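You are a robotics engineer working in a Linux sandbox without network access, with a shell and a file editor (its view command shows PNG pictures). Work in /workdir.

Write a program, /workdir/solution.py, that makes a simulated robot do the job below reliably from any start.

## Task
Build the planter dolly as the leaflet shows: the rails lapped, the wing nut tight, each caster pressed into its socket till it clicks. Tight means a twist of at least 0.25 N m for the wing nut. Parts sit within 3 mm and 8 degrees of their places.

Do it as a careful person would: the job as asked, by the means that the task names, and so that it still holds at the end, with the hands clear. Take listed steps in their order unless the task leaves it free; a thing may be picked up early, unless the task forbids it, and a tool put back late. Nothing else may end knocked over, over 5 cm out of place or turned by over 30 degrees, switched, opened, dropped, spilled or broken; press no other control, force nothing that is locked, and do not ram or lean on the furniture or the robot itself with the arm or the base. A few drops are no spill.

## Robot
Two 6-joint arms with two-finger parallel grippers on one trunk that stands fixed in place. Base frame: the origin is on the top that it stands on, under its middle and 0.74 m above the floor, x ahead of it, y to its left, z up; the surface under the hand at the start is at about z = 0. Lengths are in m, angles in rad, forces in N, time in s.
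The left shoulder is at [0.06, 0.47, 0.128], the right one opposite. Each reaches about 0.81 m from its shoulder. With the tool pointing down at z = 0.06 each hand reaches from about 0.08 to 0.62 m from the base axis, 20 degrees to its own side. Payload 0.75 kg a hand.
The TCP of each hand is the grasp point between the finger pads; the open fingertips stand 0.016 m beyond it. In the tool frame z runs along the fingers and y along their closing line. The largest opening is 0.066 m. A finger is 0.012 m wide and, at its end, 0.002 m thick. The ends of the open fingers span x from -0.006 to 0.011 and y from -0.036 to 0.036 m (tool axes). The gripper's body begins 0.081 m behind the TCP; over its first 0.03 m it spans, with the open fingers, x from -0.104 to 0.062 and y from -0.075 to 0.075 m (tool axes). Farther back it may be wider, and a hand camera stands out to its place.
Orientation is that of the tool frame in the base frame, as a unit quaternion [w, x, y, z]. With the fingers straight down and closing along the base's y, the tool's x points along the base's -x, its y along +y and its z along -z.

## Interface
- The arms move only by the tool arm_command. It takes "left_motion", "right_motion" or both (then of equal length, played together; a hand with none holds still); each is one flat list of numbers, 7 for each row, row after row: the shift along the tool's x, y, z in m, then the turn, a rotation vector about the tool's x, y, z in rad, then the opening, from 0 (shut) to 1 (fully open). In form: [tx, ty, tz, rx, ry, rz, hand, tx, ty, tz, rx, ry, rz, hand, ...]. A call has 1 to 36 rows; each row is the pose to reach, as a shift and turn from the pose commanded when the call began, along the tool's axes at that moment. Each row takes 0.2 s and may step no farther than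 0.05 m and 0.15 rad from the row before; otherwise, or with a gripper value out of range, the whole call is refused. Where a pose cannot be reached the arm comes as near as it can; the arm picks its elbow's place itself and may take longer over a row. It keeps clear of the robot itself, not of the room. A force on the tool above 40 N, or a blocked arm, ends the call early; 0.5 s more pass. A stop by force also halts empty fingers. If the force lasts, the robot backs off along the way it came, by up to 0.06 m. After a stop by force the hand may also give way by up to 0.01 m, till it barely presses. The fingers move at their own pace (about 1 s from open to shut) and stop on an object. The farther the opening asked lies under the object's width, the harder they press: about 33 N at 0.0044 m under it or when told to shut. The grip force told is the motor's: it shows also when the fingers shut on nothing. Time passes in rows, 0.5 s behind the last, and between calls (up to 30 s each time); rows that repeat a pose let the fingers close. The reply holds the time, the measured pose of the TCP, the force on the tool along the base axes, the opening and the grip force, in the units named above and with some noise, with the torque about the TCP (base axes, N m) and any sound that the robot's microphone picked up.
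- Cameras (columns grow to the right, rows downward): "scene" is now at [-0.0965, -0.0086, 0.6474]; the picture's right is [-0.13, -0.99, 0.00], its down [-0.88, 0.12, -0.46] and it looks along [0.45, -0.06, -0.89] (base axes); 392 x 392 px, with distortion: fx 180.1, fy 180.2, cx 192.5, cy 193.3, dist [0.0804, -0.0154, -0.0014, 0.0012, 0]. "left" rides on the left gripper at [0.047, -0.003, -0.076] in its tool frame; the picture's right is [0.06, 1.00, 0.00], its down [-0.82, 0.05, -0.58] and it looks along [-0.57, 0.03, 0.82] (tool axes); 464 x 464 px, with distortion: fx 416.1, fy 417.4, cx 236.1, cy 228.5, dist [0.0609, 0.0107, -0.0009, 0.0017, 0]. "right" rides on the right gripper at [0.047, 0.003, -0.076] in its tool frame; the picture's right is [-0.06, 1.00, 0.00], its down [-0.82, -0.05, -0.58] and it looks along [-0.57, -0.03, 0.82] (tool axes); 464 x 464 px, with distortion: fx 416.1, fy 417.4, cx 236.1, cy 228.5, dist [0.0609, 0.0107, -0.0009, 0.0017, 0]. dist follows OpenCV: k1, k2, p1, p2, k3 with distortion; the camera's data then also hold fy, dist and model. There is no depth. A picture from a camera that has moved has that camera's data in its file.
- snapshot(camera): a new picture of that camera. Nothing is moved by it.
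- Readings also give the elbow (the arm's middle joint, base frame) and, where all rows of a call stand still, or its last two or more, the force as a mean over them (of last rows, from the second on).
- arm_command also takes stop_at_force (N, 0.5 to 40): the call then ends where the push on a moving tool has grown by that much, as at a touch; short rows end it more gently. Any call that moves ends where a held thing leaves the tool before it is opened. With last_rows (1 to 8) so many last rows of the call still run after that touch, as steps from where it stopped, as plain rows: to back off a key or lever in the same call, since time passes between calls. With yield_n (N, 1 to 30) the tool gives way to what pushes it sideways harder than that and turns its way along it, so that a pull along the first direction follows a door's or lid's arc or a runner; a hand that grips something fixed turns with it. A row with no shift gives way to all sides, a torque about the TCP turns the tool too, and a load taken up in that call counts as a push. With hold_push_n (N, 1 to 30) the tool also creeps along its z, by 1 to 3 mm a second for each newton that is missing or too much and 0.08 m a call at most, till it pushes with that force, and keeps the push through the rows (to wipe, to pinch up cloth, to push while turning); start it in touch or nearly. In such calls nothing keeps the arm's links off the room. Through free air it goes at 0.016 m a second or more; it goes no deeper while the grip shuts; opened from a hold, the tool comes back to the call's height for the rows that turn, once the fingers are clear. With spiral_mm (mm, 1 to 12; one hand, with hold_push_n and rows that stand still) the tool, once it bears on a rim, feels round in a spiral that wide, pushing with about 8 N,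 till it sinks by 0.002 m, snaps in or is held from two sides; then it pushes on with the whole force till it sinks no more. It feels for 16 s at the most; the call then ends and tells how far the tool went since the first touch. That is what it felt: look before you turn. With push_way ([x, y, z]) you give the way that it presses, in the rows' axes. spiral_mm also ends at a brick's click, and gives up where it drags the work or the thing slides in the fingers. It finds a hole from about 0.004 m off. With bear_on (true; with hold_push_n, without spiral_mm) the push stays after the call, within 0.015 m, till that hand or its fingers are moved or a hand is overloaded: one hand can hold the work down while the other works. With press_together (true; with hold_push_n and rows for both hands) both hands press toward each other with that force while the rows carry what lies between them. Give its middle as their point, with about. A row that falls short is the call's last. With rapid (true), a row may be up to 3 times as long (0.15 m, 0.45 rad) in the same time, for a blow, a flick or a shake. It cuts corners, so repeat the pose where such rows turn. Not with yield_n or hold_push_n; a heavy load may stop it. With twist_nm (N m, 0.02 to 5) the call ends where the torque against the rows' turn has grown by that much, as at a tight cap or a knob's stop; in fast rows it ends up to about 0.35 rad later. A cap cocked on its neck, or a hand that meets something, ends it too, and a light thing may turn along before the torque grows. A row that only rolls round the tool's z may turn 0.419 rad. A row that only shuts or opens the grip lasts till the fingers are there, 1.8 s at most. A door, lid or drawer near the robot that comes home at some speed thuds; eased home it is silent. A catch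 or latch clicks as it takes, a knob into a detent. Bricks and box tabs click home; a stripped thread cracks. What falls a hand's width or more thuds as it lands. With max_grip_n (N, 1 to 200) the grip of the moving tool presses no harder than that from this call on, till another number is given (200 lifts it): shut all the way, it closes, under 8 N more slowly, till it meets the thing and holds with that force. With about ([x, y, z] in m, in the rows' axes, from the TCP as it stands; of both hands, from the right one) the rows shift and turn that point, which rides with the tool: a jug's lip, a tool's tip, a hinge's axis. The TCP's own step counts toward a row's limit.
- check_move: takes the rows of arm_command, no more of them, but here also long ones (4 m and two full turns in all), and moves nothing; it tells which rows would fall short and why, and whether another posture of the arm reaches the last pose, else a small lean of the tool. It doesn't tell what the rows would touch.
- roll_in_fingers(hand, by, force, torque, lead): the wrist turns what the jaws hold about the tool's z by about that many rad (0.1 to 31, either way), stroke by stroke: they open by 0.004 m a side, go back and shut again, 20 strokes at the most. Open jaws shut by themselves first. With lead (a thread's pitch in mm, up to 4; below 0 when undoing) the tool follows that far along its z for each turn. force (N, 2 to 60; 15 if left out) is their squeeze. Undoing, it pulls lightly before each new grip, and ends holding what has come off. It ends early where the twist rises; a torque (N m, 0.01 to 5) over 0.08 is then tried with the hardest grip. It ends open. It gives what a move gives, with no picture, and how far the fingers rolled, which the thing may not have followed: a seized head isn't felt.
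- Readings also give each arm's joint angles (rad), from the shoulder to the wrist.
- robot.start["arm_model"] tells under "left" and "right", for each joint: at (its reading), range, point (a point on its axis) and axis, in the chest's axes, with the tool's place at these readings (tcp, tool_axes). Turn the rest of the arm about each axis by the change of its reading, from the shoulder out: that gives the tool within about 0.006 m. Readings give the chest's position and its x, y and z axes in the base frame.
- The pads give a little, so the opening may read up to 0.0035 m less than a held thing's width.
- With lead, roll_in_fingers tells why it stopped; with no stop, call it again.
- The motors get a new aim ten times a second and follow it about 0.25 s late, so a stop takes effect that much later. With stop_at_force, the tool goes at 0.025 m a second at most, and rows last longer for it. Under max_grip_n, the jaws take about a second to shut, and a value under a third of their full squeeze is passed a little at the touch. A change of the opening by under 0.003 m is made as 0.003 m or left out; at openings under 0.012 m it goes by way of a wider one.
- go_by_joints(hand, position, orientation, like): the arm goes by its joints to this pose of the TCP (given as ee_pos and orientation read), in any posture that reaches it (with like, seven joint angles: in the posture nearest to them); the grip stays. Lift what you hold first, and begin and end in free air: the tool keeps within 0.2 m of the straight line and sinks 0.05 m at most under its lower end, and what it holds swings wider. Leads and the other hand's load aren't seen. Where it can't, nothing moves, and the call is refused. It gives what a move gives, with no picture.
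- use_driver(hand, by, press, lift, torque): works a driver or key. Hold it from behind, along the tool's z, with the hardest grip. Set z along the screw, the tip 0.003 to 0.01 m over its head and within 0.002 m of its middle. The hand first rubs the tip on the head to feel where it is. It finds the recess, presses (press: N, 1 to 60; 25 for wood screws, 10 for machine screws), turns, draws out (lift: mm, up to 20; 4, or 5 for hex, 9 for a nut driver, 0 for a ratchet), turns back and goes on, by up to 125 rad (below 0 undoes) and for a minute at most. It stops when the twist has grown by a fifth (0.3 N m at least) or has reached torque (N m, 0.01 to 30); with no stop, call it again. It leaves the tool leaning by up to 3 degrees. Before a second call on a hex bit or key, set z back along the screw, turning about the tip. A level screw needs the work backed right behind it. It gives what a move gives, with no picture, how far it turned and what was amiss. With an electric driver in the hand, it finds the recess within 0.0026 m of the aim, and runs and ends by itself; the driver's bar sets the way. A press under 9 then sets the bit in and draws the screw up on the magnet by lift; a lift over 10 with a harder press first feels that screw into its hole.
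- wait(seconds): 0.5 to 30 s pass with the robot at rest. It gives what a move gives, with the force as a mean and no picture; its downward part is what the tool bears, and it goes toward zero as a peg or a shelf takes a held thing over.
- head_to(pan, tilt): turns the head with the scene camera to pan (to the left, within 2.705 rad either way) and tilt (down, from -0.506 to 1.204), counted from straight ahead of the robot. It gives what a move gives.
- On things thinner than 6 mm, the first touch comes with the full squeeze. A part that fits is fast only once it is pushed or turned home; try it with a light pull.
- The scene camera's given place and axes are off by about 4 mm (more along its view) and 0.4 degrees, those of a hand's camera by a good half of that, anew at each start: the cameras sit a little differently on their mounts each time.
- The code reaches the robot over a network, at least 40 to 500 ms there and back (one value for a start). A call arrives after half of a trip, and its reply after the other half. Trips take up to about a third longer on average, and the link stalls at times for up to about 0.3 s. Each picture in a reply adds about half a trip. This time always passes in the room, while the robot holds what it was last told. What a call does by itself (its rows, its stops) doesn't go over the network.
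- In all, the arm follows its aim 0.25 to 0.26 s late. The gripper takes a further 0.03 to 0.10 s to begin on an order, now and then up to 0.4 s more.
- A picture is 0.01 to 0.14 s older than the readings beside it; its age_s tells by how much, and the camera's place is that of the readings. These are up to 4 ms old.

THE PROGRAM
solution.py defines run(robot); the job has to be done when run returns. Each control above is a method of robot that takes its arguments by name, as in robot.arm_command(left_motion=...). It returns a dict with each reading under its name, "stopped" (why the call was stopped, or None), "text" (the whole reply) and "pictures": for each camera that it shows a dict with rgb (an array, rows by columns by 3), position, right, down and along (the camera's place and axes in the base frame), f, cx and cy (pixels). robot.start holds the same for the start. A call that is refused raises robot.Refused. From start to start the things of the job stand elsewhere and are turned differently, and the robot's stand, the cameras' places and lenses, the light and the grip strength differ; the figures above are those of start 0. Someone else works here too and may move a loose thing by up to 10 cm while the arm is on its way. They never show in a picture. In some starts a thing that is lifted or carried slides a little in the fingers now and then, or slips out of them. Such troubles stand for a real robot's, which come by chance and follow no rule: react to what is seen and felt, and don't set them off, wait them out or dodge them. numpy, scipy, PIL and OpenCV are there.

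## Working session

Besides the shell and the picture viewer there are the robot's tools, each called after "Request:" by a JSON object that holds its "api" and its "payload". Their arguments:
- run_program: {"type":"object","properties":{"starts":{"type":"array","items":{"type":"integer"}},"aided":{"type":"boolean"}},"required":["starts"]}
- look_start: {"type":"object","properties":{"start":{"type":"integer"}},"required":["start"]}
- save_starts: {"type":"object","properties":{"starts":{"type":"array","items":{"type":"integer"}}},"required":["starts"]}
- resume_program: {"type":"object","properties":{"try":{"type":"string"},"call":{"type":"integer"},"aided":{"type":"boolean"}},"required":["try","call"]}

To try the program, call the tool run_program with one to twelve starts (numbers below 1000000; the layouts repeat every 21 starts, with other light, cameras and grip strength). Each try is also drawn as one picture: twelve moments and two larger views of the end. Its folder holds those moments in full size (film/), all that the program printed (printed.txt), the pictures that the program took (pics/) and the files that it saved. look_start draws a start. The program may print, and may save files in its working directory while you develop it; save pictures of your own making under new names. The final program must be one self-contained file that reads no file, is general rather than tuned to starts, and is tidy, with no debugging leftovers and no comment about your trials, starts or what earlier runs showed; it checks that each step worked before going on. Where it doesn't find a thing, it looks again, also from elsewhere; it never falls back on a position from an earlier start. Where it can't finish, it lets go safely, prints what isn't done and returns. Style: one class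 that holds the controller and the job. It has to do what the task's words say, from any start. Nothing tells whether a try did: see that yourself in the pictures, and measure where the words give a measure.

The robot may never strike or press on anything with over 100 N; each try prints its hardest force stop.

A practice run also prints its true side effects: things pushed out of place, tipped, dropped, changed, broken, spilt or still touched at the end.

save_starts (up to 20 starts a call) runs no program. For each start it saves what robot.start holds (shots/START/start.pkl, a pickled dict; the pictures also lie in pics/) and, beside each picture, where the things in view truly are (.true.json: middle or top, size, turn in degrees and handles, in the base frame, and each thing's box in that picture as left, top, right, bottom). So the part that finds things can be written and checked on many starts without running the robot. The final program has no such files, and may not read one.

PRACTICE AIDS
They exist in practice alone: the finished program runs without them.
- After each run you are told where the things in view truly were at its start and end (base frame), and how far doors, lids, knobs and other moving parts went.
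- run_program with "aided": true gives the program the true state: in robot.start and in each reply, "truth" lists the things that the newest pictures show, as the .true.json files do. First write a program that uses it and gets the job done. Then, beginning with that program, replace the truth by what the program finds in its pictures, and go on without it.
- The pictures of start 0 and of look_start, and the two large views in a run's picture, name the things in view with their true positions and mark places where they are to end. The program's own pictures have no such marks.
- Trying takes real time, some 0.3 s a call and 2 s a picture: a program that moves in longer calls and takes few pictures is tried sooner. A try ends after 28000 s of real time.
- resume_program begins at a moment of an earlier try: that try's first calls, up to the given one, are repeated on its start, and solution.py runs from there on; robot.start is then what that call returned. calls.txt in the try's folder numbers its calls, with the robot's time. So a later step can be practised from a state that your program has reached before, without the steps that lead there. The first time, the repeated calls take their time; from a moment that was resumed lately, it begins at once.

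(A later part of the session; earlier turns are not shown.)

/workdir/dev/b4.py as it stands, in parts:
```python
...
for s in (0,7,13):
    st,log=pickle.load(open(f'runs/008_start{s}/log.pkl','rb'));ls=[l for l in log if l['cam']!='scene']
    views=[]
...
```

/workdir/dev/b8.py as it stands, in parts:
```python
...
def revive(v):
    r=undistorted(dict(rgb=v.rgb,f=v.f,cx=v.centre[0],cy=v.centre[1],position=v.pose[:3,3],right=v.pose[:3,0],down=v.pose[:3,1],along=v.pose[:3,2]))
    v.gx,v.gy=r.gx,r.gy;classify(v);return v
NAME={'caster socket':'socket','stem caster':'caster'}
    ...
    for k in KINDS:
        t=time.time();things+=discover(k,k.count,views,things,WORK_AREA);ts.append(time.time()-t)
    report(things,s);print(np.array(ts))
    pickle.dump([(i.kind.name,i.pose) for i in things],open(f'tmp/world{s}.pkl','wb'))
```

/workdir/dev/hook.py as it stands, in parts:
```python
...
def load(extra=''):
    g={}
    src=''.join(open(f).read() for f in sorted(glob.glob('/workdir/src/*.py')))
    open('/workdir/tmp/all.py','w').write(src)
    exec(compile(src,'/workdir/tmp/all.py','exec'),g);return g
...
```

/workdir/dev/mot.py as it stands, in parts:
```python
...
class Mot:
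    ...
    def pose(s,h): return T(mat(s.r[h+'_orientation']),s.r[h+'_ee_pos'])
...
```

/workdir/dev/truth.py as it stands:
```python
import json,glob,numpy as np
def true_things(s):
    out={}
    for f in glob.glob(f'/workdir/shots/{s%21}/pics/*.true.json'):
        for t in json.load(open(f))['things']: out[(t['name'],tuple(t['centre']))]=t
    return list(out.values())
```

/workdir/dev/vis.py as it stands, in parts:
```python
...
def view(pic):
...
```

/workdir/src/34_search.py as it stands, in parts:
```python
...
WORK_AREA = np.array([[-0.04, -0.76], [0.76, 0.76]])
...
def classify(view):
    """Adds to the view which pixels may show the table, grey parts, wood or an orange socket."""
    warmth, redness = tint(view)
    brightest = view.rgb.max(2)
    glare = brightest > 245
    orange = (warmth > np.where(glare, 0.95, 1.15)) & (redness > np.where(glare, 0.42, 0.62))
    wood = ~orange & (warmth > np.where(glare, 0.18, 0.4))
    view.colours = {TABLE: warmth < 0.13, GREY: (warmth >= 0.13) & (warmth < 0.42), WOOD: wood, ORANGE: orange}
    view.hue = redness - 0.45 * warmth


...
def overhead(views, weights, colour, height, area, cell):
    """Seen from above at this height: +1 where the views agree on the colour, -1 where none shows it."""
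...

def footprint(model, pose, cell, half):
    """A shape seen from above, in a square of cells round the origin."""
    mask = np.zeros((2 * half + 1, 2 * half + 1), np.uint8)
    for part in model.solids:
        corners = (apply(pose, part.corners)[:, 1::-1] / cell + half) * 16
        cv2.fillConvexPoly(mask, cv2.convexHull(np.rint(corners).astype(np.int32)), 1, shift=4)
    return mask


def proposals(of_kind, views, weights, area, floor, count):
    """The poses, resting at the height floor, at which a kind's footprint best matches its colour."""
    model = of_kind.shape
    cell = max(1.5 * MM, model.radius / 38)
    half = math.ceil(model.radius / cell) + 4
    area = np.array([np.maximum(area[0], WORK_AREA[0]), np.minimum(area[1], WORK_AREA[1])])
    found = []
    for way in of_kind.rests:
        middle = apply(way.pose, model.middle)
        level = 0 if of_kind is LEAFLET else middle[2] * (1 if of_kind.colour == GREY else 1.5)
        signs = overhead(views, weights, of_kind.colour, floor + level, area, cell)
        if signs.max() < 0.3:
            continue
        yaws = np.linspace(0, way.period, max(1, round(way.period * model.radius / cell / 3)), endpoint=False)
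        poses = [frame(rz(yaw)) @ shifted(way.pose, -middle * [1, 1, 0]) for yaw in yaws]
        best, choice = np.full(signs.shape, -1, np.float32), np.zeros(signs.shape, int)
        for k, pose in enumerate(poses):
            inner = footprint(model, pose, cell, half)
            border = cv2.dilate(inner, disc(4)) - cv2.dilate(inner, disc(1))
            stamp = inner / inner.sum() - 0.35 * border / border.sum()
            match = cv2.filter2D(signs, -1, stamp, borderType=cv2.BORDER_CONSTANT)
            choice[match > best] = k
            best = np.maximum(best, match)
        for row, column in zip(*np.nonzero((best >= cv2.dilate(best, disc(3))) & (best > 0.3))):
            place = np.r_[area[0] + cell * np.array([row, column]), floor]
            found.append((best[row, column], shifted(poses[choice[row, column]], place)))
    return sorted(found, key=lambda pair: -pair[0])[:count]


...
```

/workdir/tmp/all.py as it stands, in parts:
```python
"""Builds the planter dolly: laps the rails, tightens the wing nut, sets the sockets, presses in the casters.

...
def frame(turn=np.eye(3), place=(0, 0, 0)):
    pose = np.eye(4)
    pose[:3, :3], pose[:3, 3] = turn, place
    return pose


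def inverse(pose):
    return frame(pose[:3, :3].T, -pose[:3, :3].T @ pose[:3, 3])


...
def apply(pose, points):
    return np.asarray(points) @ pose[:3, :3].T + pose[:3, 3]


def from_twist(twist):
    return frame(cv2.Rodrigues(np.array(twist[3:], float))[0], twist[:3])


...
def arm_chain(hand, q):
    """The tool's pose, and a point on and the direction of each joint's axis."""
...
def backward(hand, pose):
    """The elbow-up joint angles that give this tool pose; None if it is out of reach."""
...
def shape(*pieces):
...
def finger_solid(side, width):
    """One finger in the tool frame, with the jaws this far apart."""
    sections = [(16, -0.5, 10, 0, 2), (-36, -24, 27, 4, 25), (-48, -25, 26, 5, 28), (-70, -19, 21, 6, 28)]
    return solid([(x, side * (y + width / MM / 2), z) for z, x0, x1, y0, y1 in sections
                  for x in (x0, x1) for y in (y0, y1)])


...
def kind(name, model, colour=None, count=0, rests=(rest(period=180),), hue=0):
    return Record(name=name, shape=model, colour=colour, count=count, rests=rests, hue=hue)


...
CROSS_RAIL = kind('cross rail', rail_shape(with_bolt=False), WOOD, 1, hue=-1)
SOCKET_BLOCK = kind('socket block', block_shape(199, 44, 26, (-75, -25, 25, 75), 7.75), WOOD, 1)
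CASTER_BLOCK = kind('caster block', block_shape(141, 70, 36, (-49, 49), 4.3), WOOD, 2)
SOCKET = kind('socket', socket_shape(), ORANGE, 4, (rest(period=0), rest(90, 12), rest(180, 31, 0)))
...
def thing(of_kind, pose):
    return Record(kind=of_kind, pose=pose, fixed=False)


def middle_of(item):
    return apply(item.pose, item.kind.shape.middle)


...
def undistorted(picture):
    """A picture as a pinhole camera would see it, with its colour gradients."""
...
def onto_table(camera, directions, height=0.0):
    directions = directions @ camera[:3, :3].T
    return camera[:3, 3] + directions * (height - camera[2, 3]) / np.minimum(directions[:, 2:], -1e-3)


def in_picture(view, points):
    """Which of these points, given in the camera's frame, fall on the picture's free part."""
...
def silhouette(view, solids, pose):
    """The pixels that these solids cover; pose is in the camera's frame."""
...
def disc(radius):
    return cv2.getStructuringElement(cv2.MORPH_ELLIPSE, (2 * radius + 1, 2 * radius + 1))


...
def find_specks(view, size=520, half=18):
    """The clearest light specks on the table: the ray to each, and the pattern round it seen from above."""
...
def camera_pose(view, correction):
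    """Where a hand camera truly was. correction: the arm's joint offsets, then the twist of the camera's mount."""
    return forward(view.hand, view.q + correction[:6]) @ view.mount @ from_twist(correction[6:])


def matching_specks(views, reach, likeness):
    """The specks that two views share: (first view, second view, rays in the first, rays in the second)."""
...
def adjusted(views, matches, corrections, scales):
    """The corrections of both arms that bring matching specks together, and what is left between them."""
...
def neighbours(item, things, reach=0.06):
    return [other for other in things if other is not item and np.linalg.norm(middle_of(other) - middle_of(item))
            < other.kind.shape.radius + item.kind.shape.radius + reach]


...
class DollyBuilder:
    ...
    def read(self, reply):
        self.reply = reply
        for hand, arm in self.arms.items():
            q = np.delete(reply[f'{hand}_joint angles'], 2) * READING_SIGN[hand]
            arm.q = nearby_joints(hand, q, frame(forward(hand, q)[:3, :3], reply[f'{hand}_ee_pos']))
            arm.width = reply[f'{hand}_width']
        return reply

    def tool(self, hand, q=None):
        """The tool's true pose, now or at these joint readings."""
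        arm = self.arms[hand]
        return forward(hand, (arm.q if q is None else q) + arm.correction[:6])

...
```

```bash
cd /workdir; python - <<'E'
p='/workdir/src/34_search.py';s=open(p).read()
s=s.replace('''    orange = (warmth > np.where(glare, 0.95, 1.15)) & (redness > np.where(glare, 0.42, 0.62))
    wood = ~orange & (warmth > np.where(glare, 0.18, 0.4))
''','''    orange = (warmth > np.where(glare, 0.75, 0.85)) & (redness > np.where(glare, 0.33, 0.47))
    wood = (warmth > np.where(glare, 0.18, 0.4)) & ((warmth < 1.1) | (redness < np.where(glare, 0.45, 0.62)))
''')
s=s.replace('''    area = np.array([np.maximum(area[0], WORK_AREA[0]), np.minimum(area[1], WORK_AREA[1])])
''','')
s=s.replace('''def footprint(''','''def table_area(views):
    """The part of the work area that the table top covers."""
    bare = overhead(views, [np.float32(view.free) for view in views], TABLE, 0, WORK_AREA, 4 * MM) > 0.5
    columns = np.flatnonzero(bare.mean(0) > 0.15)[[0, -1]]
    return np.c_[WORK_AREA[:, 0], WORK_AREA[0, 1] + columns * 4 * MM]


def footprint(''')
open(p,'w').write(s)
p='/workdir/dev/b8.py';s=open(p).read()
s=s.replace('ts=[]','ts=[];A=table_area(views)').replace('things,WORK_AREA','things,A').replace('print(np.array(ts))','print(np.array(ts),A[:,1])')
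open(p,'w').write(s)
E
python dev/b8.py runs/009* runs/010*
```

```text
0 bolt r !![-5. -4.  0.]6.3/0.63 | caster !![-10.  -3.  -0.]10.1/0.54 | caster !![-4. -4.  0.]5.9/0.49 | caster !![-7. -4.  0.]7.9/0.44 | caster !![-7. -5.  0.]8.6/0.46 | caster !![-8. -2.  0.]8.4/0.71 | caster !![-9. -3. -0.]9.4/0.69 | cross  !![-3. -3.  1.]4.0/0.67 | leafle !![-7. -5. -0.]8.3/0.56 | socket !![-3. -3. -1.]4.5/0.63 | socket !![-3. -4.  1.]5.4/0.65 | socket !![-3. -5. -0.]5.7/0.60 | socket !![-4. -4. -1.]5.6/0.56 | socket !![-5. -5. -1.]6.8/0.57 | wing n !![-4. -3. -0.]5.5/0.47
[0.22 0.62 0.66 0.92 0.48 1.96 5.03 2.43] [-0.76  0.53]
10 bolt r 1.4/0.68 | caster 0.7/0.52 | caster 1.0/0.71 | caster 1.4/0.51 | caster 1.4/0.55 | caster 1.8/0.74 | caster 2.6/0.43 | cross  2.6/0.76 | leafle !![ 4. -1. -1.]4.3/0.59 | socket !![ 2.  2. -1.]3.0/0.47 | socket 1.9/0.53 | socket 2.4/0.53 | socket 2.6/0.66 | socket 2.8/0.71 | wing n 2.8/0.60
[0.26 0.65 0.6  1.   0.52 1.95 4.33 2.23] [-0.68  0.73]
1 bolt r 1.8/0.64 | caster !![ 3.  2. -0.]3.2/0.51 | caster 1.5/0.54 | caster 1.8/0.69 | caster 1.8/0.73 | caster 2.2/0.47 | caster 2.2/0.48 | cross  2.2/0.71 | socket 1.6/0.57 | socket 1.6/0.58 | socket 1.6/0.62 | socket 2.3/0.56 | wing n 2.2/0.61
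[0.21 0.57 0.55 0.78 0.38 1.59 4.12 2.4 ] [-0.76  0.52]
14 bolt r !![ 3.  5. -0.]5.7/0.61 | caster !![ 5. -2.  0.]5.4/0.49 | caster !![ 7. -3. -0.]7.3/0.50 | caster !![ 9. -1. -0.]9.4/0.59 | caster !![10.  1. -0.]10.3/0.65 | caster !![11.  4.  0.]11.6/0.38 | caster !![8. 4. 0.]8.7/0.44 | cross  0.2/0.63 | leafle !![5. 8. 0.]9.8/0.50 | socket !![ 1.  3. -1.]3.5/0.54 | socket !![ 4.  1. -1.]4.1/0.51 | socket !![-2.  3. -0.]4.0/0.60 | socket 1.7/0.66 | socket 2.9/0.57 | wing n 2.0/0.51
[0.23 0.67 0.62 0.93 0.43 2.03 4.41 2.71] [-0.76  0.58]
19 bolt r 1.6/0.57 | caster 0.5/0.46 | caster 0.7/0.65 | caster 0.8/0.50 | caster 1.0/0.71 | caster 1.1/0.48 | caster 1.4/0.42 | cross  0.8/0.72 | leafle 1.4/0.61 | socket 0.6/0.61 | socket 0.9/0.70 | socket 1.2/0.62 | socket 1.3/0.61 | socket 1.3/0.64 | wing n 0.3/0.55
[0.23 0.62 0.61 0.78 0.47 2.03 5.21 3.08] [-0.76  0.62]
2 bolt r 0.9/0.63 | caster 0.2/0.49 | caster 0.5/0.70 | caster 0.6/0.41 | caster 0.9/0.72 | caster 1.2/0.45 | caster 1.5/0.47 | cross  !![-2. -2. -2.]3.6/0.74 | leafle 1.8/0.52 | socket !![-3. -2.  0.]3.6/0.64 | socket 1.2/0.64 | socket 1.9/0.60 | socket 1.9/0.61 | socket 3.0/0.55 | wing n 1.0/0.55
[0.19 0.63 0.59 1.09 0.44 1.83 4.85 3.07] [-0.58  0.76]
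6 bolt r !![ 2.  3. -0.]3.3/0.66 | caster !![ 3. -1.  1.]3.2/0.43 | caster !![ 6. -0.  1.]5.7/0.65 | caster !![ 8.  2. -0.]8.1/0.46 | caster !![5. 1. 0.]4.7/0.45 | caster !![6. 1. 1.]6.2/0.60 | caster !![7. 3. 0.]7.0/0.41 | cross  1.1/0.72 | leafle !![ 6.  5. -0.]7.5/0.47 | socket !![ 3.  1. -1.]3.1/0.59 | socket !![ 4.  1. -1.]4.3/0.59 | socket 0.5/0.71 | socket 1.3/0.64 | socket 2.3/0.65 | wing n !![ 5. -1. -0.]4.9/0.57
[0.22 0.67 0.7  0.99 0.53 1.96 4.58 2.64] [-0.76  0.53]
8 bolt r !![ 4.  0. -0.]4.3/0.57 | caster !![ 3.  1. -0.]3.0/0.43 | caster !![ 3.  1. -0.]3.2/0.62 | caster !![ 3. -1.  1.]3.4/0.46 | caster !![ 4.  1. -0.]4.2/0.47 | caster !![5. 2. 0.]5.0/0.39 | caster 2.6/0.66 | cross  !![ 5.  0. -0.]5.0/0.67 | leafle !![ 6. -4. -0.]7.6/0.56 | socket !![ 4. -0. -0.]4.5/0.62 | socket !![ 4. -0. -1.]4.2/0.57 | socket !![ 5. -0. -0.]5.1/0.67 | socket !![ 5. -0. -0.]5.3/0.62 | socket !![ 5. -0. -1.]5.1/0.56 | wing n !![ 4.  2. -0.]3.9/0.48
[0.22 0.66 0.43 0.89 0.48 2.01 4.9  2.75] [-0.72  0.68]
```

```bash
cd /workdir; cat > dev/b9.py <<'E'
from b8 import *
for d in sys.argv[1:]:
    tr,views,cor=pickle.load(open(d+'/log.pkl','rb'));s=int(d.split('start')[1])
    print(s,*[(cor[h]*1000).round(1) for h in HANDS],sep='\n')
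    for it in range(3):
        for v in views: v.pose=camera_pose(v,cor[v.hand]);v.specks=find_specks(v)
        m=matching_specks(views,.012,.6)
        if it==0:
          for i,j,a,b in m:
            e=np.median((onto_table(views[i].pose,a)-onto_table(views[j].pose,b))[:,:2],0)*1000
            if np.abs(e).max()>1.2 and len(a)>8: print('  ',i,j,len(a),e.round(1),end=';')
        cor,miss=adjusted(views,m,cor,[.004,.003,.002,.002,.0015,.0015])
        print('\n',len(miss),np.median(miss),*[(cor[h]*1000).round(1) for h in HANDS],sep='\n') if it==2 else 0
E
python dev/b9.py runs/009_start0 runs/010_start14
```

```text
0
[ 12.6   2.7   0.8 -55.8  13.3 108.6  -2.   -0.6  -3.   -3.2   5.6   5.2]
[-14.8  -2.8   8.3  13.   35.4 -36.   -0.8   1.6   0.    1.7   1.7   1.1]
   3 6 12 [-1.4  0.4];   4 7 43 [-1.4  1. ];   8 18 55 [ 0.4 -1.5];   11 12 46 [-1.4 -0.4];

1830
0.0011008687870280249
[ 12.5   2.5   1.1 -55.8  13.2 108.6  -2.1  -0.6  -2.9  -3.2   5.8   5.3]
[-14.8  -2.8   8.2  13.   35.6 -36.3  -0.9   1.6   0.    1.9   1.9   1.3]
14
[16.3  0.7 -1.9 -1.4 31.5 67.  -0.2 -3.1 -3.2  6.2 -1.3 -0.5]
[ 37.4   6.7 -11.8 -66.2 -37.4 -57.5  -4.1   1.3  -1.8   3.6   5.9   4.8]
   2 3 32 [-0.2  1.3];   3 7 21 [ 1.3 -0.6];   4 5 54 [-1.4 -0. ];   5 19 21 [1.2 0.1];   7 16 11 [-1.2  0.7];   9 16 27 [-1.2  1.2];   11 12 27 [1.  2.9];

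2040
0.001066068829967377
[16.1  0.7 -1.6 -1.3 31.2 67.2 -0.1 -3.2 -3.3  5.9 -1.6 -0.7]
[ 37.6   6.5 -11.7 -66.2 -37.4 -57.4  -4.    1.4  -1.7   3.9   5.7   4.6]
```

```bash
cd /workdir; cat > dev/b10.py <<'E'
from b8 import *
from scipy.optimize import least_squares
np.set_printoptions(precision=1,suppress=True,linewidth=200)
KN={k.name:k for k in KINDS}
def chain(h,q,geo):
    base=from_twist(np.r_[0,0,0,geo[3:5],0])[:3,:3]@rz(q[0]);up=base@ry(q[1]);fo=up@ry(q[2]);tool=fo@rz(q[3])@ry(q[4])@rz(q[5])
    w=SHOULDER[h]+geo[:3]+up@(UPPER_ARM*(1+geo[5]))+fo[:,2]*(FOREARM*(1+geo[6]))
    return frame(tool,w+tool[:,2]*WRIST_TO_TCP)
for d in sys.argv[1:]:
    tr,views,cor=pickle.load(open(d+'/log.pkl','rb'));s=int(d.split('start')[1]);views=[revive(v) for v in views]
    world=[thing(KN[n],p) for n,p in pickle.load(open(f'tmp/world{s}.pkl','rb')) if n in KN]
    if s==0:
        st,log=pickle.load(open(f'runs/008_start{s}/log.pkl','rb'))
        for l in [l for l in log if l['cam']!='scene'][::2]:
            h=l['cam'];v=undistorted(l['pic']);v.hand=h;v.mount=[w for w in views if w.hand==h][0].mount
            v.q=backward(h,v.pose@inverse(v.mount));v.pose=camera_pose(v,cor[h])
            v.free&=cv2.dilate(silhouette(v,[finger_solid(k,.066) for k in (-1,1)],inverse(v.mount)),disc(10))==0
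            views.append(v)
    obs=[]
    for t in true_things(s):
        n=NAME.get(t['name'],t['name'])
        if n not in('socket','wing nut','caster block','socket block'): continue
        it=min([i for i in world if i.kind.name==n],key=lambda i:np.linalg.norm(middle_of(i)-t['centre']))
        for k,v in enumerate(views):
            if in_picture(v,apply(inverse(v.pose)@it.pose,it.kind.shape.skin)).mean()>.9:
                f=fit(it.kind.shape,it.pose,[v],frame(place=middle_of(it)),FLAT_SPREAD,neighbours(it,world))
                if f.score>.5: p=apply(inverse(v.pose)@f.pose,it.kind.shape.middle);obs.append((k,p/p[2],np.array([*t['centre'][:2],middle_of(it)[2]])))
    for v in views:
        v.specks=find_specks(v);M,P,X=arm_chain(v.hand,v.q);v.lev=np.cross(X,M[:3,3]-M[:3,2]*0.125-M[:3,0]*0.025-P)[:,2]
    m=[x for x in matching_specks(views,.005,.65) if len(x[2])>=10]
    for feats in ([],['shift'],['tilt'],['len'],['flex'],['lash'],['gain'],['sin','cos'],['gain','flex'],['tilt','shift','len']):
        n=12+7*len(feats)
        def res(x):
            cams=[]
            for v in views:
                c=x[n*HANDS.index(v.hand):][:n];F={'flex':v.lev/np.array([1,.4,.3,.07,.07,.025]),'lash':np.tanh(v.lev/.004),'gain':v.q-[0,0,1.5,0,1.5,0],'sin':np.sin(v.q),'cos':np.cos(v.q)}
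                Gm={'shift':np.r_[1,1,1,0,0,0,0],'tilt':np.r_[0,0,0,1,1,0,0],'len':np.r_[0,0,0,0,0,1,1]}
                dq=c[:6].copy();geo=np.zeros(7)
                for i,f in enumerate(feats):
                    if f in F: dq+=c[12+7*i:18+7*i]*F[f]
                    else: geo+=c[12+7*i:19+7*i]*Gm[f]
                cams.append(chain(v.hand,v.q+dq,geo)@v.mount@from_twist(c[6:12]))
            out=[((onto_table(cams[i],a)-onto_table(cams[j],b))[:,:2]).mean(0) for i,j,a,b in m]
            out+=[(onto_table(cams[k],r[None],p[2])[0]-p)[:2] for k,r,p in obs]
            return np.r_[np.ravel(out)/.001,.5*x/np.tile(np.r_[CALIBRATION_SPREAD,[.01]*(n-12)],2)]
        x0=np.concatenate([np.r_[cor[h],np.zeros(n-12)] for h in HANDS])
        r=least_squares(res,x0,x_scale=.01,max_nfev=4)
        e=r.fun[:-2*n];print(s,len(m),len(obs),feats,'rms %.2f %.2f'%(e[:2*len(m)].std(),e[2*len(m):].std()),*([r.x[12:n]*1000,r.x[n+12:]*1000] if len(feats) in (1,) else [r.x[:12]*1000,r.x[12:]*1000] if not feats else []))
E
cd dev; sed -i 's#d+./log.pkl.#"/workdir/"+d+"/log.pkl"#' /dev/null; cd ..; PYTHONPATH=dev python dev/b10.py runs/009_start0 runs/010_start14 runs/010_start8
```

```text
sed: couldn't edit /dev/null: not a regular file
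Traceback (most recent call last):
  File "/workdir/dev/b10.py", line 1, in <module>
    from b8 import *
  File "/workdir/dev/b8.py", line 1, in <module>
    import sys,pickle,glob,time;sys.path.insert(0,'/workdir/dev');import hook;G=hook.load();globals().update(G);from sheet import sheet
                                                                                ~~~~~~~~~^^
  File "/workdir/dev/hook.py", line 6, in load
    exec(compile(src,'/workdir/tmp/all.py','exec'),g);return g
    ~~~~^^^^^^^^^^^^^^^^^^^^^^^^^^^^^^^^^^^^^^^^^^^^^
  File "/workdir/tmp/all.py", line 11, in <module>
    import cv2
ModuleNotFoundError: No module named 'cv2'
```

```bash
cd /workdir; python dev/b10.py runs/009_start0 runs/010_start14 runs/010_start8
```

```text
0 388 56 [] rms 0.92 1.33 [ 16.3  -0.9   4.5 -54.2  12.6 106.7  -3.1  -0.8  -3.   -2.5   7.5   6.7] [-17.6   3.7  -4.6  13.1  40.5 -36.   -0.1  -0.4   1.2  -2.9  -0.2  -0.3]
0 388 56 ['shift'] rms 0.38 0.54 [2.4 3.6 0.4 0.  0.  0.  0. ] [8.2 0.5 1.1 0.  0.  0.  0. ]
0 388 56 ['tilt'] rms 0.77 1.22 [-0.  -0.  -0.   8.2 -1.8  0.   0. ] [ -0.   -0.   -0.   12.1 -19.8   0.    0. ]
0 388 56 ['len'] rms 0.87 1.49 [ 0.   0.  -0.   0.   0.  -3.9 -1.8] [ 0.  -0.  -0.  -0.   0.   8.6  8.8]
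0 388 56 ['flex'] rms 0.87 1.23 [ 0.  -4.  14.5  1.  -2.7 -1.9  0. ] [ -0.   11.  -32.4   8.6   6.4  17.1   0. ]
0 388 56 ['lash'] rms 0.94 1.18 [ 0.   0.6 -2.7  0.1  0.1  0.3 -0. ] [-0.  -6.2  3.9  2.8  0.3  0.7  0. ]
0 388 56 ['gain'] rms 0.83 1.44 [ 3.3  0.4 -2.7 -1.7 -0.6  0.3  0. ] [-8.8 -6.5  3.9  7.6  4.3 -1.6  0. ]
0 388 56 ['sin', 'cos'] rms 0.75 1.35
0 388 56 ['gain', 'flex'] rms 0.77 1.26
0 388 56 ['tilt', 'shift', 'len'] rms 0.29 0.49
14 66 27 [] rms 0.86 2.25 [ 14.    5.9 -10.2  -2.1  36.   68.9   0.1  -3.2  -2.2   6.2  -0.7  -0.1] [ 37.6  -1.2  -6.1 -64.7 -36.4 -55.8  -3.3   0.4  -0.5   2.9   5.1   4. ]
14 66 27 ['shift'] rms 0.41 0.46 [ 5.6  2.1  1.4  0.  -0.  -0.  -0. ] [-11.2   4.8  -2.8   0.    0.    0.    0. ]
14 66 27 ['tilt'] rms 0.67 1.57 [ -0.    0.    0.   -1.6 -12.1   0.   -0. ] [-0.  -0.   0.  -9.9 23.4  0.   0. ]
14 66 27 ['len'] rms 0.78 1.78 [ 0.   0.   0.  -0.   0.   2.3  7.6] [  0.    0.   -0.    0.    0.   -9.1 -10.7]
14 66 27 ['flex'] rms 0.75 1.60 [  0.    5.5 -12.3   5.7   4.3 -13.8   0. ] [  0.  -10.8   9.3 -26.2 -10.6 -10.5   0. ]
14 66 27 ['lash'] rms 0.85 1.72 [  0.   -3.8   4.3   0.8  -0.3 -12.3  -0. ] [ 0.   8.6  5.4 -6.9 -0.7 -4.7  0. ]
14 66 27 ['gain'] rms 0.75 1.68 [-1.6  0.4  2.5 -3.1 -1.9 -0.6  0. ] [ 0.3  3.9 -6.4  2.6 -6.3 -1.9  0. ]
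14 66 27 ['sin', 'cos'] rms 0.71 1.52
14 66 27 ['gain', 'flex'] rms 0.70 1.52
14 66 27 ['tilt', 'shift', 'len'] rms 0.29 0.33
8 67 27 [] rms 1.03 1.20 [  8.4 -14.9   8.5 -46.4 -20.5  76.1  -1.3  -1.2   3.6   6.2  -2.4  -0.9] [-16.1  -9.5   1.7  45.   -3.9 -14.1   1.6   4.5  -0.1   8.7  -2.   -1.9]
8 67 27 ['shift'] rms 0.43 0.37 [-5.5  0.1 -0.2  0.  -0.  -0.  -0. ] [-1.9 -2.4 -0.6  0.   0.   0.   0. ]
8 67 27 ['tilt'] rms 0.48 0.64 [-0.  -0.  -0.   7.2 16.1 -0.  -0. ] [ 0.   0.  -0.  -8.  14.8  0.   0. ]
8 67 27 ['len'] rms 0.64 0.84 [ -0.   -0.   -0.   -0.   -0.   -6.8 -12.6] [ 0.   0.   0.  -0.  -0.  -4.5 -5.9]
8 67 27 ['flex'] rms 0.57 0.70 [  0.  -16.1  12.6 -15.5   0.4  -2.3  -0. ] [ -0.   -7.4   5.9 -11.2  -4.8  -2.6   0. ]
8 67 27 ['lash'] rms 0.91 0.86 [ 0.   7.6 -1.5 -3.7  0.6 19.5  0. ] [ 0.   7.3  0.3 -3.1 -0.4 -1.4  0. ]
8 67 27 ['gain'] rms 0.65 0.77 [ 1.9  7.  -2.5  6.   5.  -1.  -0. ] [ 2.   2.8 -2.4  0.7 -2.7 -0.2  0. ]
8 67 27 ['sin', 'cos'] rms 0.52 0.55
8 67 27 ['gain', 'flex'] rms 0.48 0.54
8 67 27 ['tilt', 'shift', 'len'] rms 0.25 0.33
```

```bash
cd /workdir; sed -i "s/for feats in (\[\],.*/for feats in (['shift'],['shift','tilt'],['shift','len'],['shift','flex'],['shift','gain'],['shift','lash'],['shift','tilt','flex'],['shift','tilt','flex','gain','lash','len']):/; s/if len(feats) in (1,) else/if len(feats) in (2,) else/; s/r.x\[12:n\]\*1000,r.x\[n+12:\]\*1000/r.x[n-7:n]*1000,r.x[-7:]*1000/" dev/b10.py; python dev/b10.py runs/009_start0 runs/010_start14 runs/010_start8 runs/010_start6
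```

```text
0 388 56 ['shift'] rms 0.38 0.54
0 388 56 ['shift', 'tilt'] rms 0.30 0.48 [-0.  -0.   0.  -1.3 -5.6 -0.   0. ] [-0.   0.   0.  -1.5 -0.8  0.   0. ]
0 388 56 ['shift', 'len'] rms 0.37 0.52 [-0.   0.   0.   0.   0.  -2.3  0.9] [ 0.   0.   0.   0.   0.  -0.7  0.4]
0 388 56 ['shift', 'flex'] rms 0.36 0.51 [-0.  -1.2  5.9  0.8 -2.1  2.8 -0. ] [-0.   0.6 -1.4  0.1  0.9  0.4  0. ]
0 388 56 ['shift', 'gain'] rms 0.36 0.53 [-1.  -1.6 -2.2  0.  -0.3 -0.1  0. ] [-1.3 -2.9 -1.1 -0.1  0.3 -0.2  0. ]
0 388 56 ['shift', 'lash'] rms 0.38 0.53 [-0.  -1.   1.4  0.2 -0.1  1.3  0. ] [-0.  -0.4 -1.8 -0.1 -0.   0.1  0. ]
0 388 56 ['shift', 'tilt', 'flex'] rms 0.29 0.47
0 388 56 ['shift', 'tilt', 'flex', 'gain', 'lash', 'len'] rms 0.27 0.46
14 66 27 ['shift'] rms 0.41 0.46
14 66 27 ['shift', 'tilt'] rms 0.32 0.40 [-0.   0.  -0.   4.2 -0.4 -0.  -0. ] [-0.  -0.  -0.  -7.6 10.3  0.   0. ]
14 66 27 ['shift', 'len'] rms 0.39 0.39 [0.  0.  0.  0.  0.  1.  5.2] [ 0.   0.   0.   0.   0.  -2.   1.3]
14 66 27 ['shift', 'flex'] rms 0.36 0.40 [ -0.    1.8 -10.1  -4.3   2.2   2.1   0. ] [  0.   -2.3  -7.5 -10.2  -6.3   2.9   0. ]
14 66 27 ['shift', 'gain'] rms 0.35 0.38 [-0.6 -2.6 -0.1 -5.3 -4.6  0.  -0. ] [  1.4  -0.6  -2.3  -5.5 -11.3  -0.4   0. ]
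14 66 27 ['shift', 'lash'] rms 0.39 0.41 [-0.  -0.1 -0.7 -0.8  0.1  6.4 -0. ] [ 0.  -1.9  6.2 -1.5 -0.6  9.5  0. ]
14 66 27 ['shift', 'tilt', 'flex'] rms 0.27 0.34
14 66 27 ['shift', 'tilt', 'flex', 'gain', 'lash', 'len'] rms 0.21 0.27
8 67 27 ['shift'] rms 0.43 0.37
8 67 27 ['shift', 'tilt'] rms 0.26 0.36 [-0.  -0.   0.  -1.7  5.   0.  -0. ] [ 0.   0.  -0.  -0.7  7.2  0.   0. ]
8 67 27 ['shift', 'len'] rms 0.39 0.36 [-0.  -0.   0.  -0.   0.   0.3 -3.8] [-0.   0.   0.   0.   0.  -1.8  2.1]
8 67 27 ['shift', 'flex'] rms 0.39 0.36 [ 0.  -2.  10.9  0.8  2.8 -4.4  0. ] [ 0.   1.  -3.7 -6.1 -1.6 -2.   0. ]
8 67 27 ['shift', 'gain'] rms 0.37 0.37 [-0.8  3.6  1.9  7.4  6.  -0.7 -0. ] [-1.7 -5.9 -2.9 -1.3 -1.1 -0.8  0. ]
8 67 27 ['shift', 'lash'] rms 0.40 0.36 [ -0.    2.5   2.8  -0.1   0.9 -16.    0. ] [-0.   4.6 -0.2 -1.4 -0.2 -2.9  0. ]
8 67 27 ['shift', 'tilt', 'flex'] rms 0.24 0.35
8 67 27 ['shift', 'tilt', 'flex', 'gain', 'lash', 'len'] rms 0.20 0.32
6 62 23 ['shift'] rms 0.44 0.34
6 62 23 ['shift', 'tilt'] rms 0.36 0.28 [-0.   0.   0.  -1.7 -8.9  0.   0. ] [-0.  -0.   0.  -2.6  5.9  0.   0. ]
6 62 23 ['shift', 'len'] rms 0.41 0.32 [ 0.  -0.   0.   0.   0.  -2.5  2.2] [-0.  -0.   0.   0.   0.   1.2  0.6]
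6 62 23 ['shift', 'flex'] rms 0.37 0.32 [ -0.   -0.4 -10.7   0.7  -3.3  -0.9   0. ] [-0.   1.1  5.8  0.2 -0.3  2.2  0. ]
6 62 23 ['shift', 'gain'] rms 0.34 0.33 [-2.3 -3.4 -2.  -6.4 -3.4 -0.8  0. ] [2.4 1.8 0.7 1.2 2.8 0.2 0. ]
6 62 23 ['shift', 'lash'] rms 0.41 0.34 [ 0.  -1.6 -2.1  0.1 -0.9  1.7  0. ] [-0.  -0.2  2.8  0.6  0.9  5.1  0. ]
6 62 23 ['shift', 'tilt', 'flex'] rms 0.32 0.28
6 62 23 ['shift', 'tilt', 'flex', 'gain', 'lash', 'len'] rms 0.22 0.26
```

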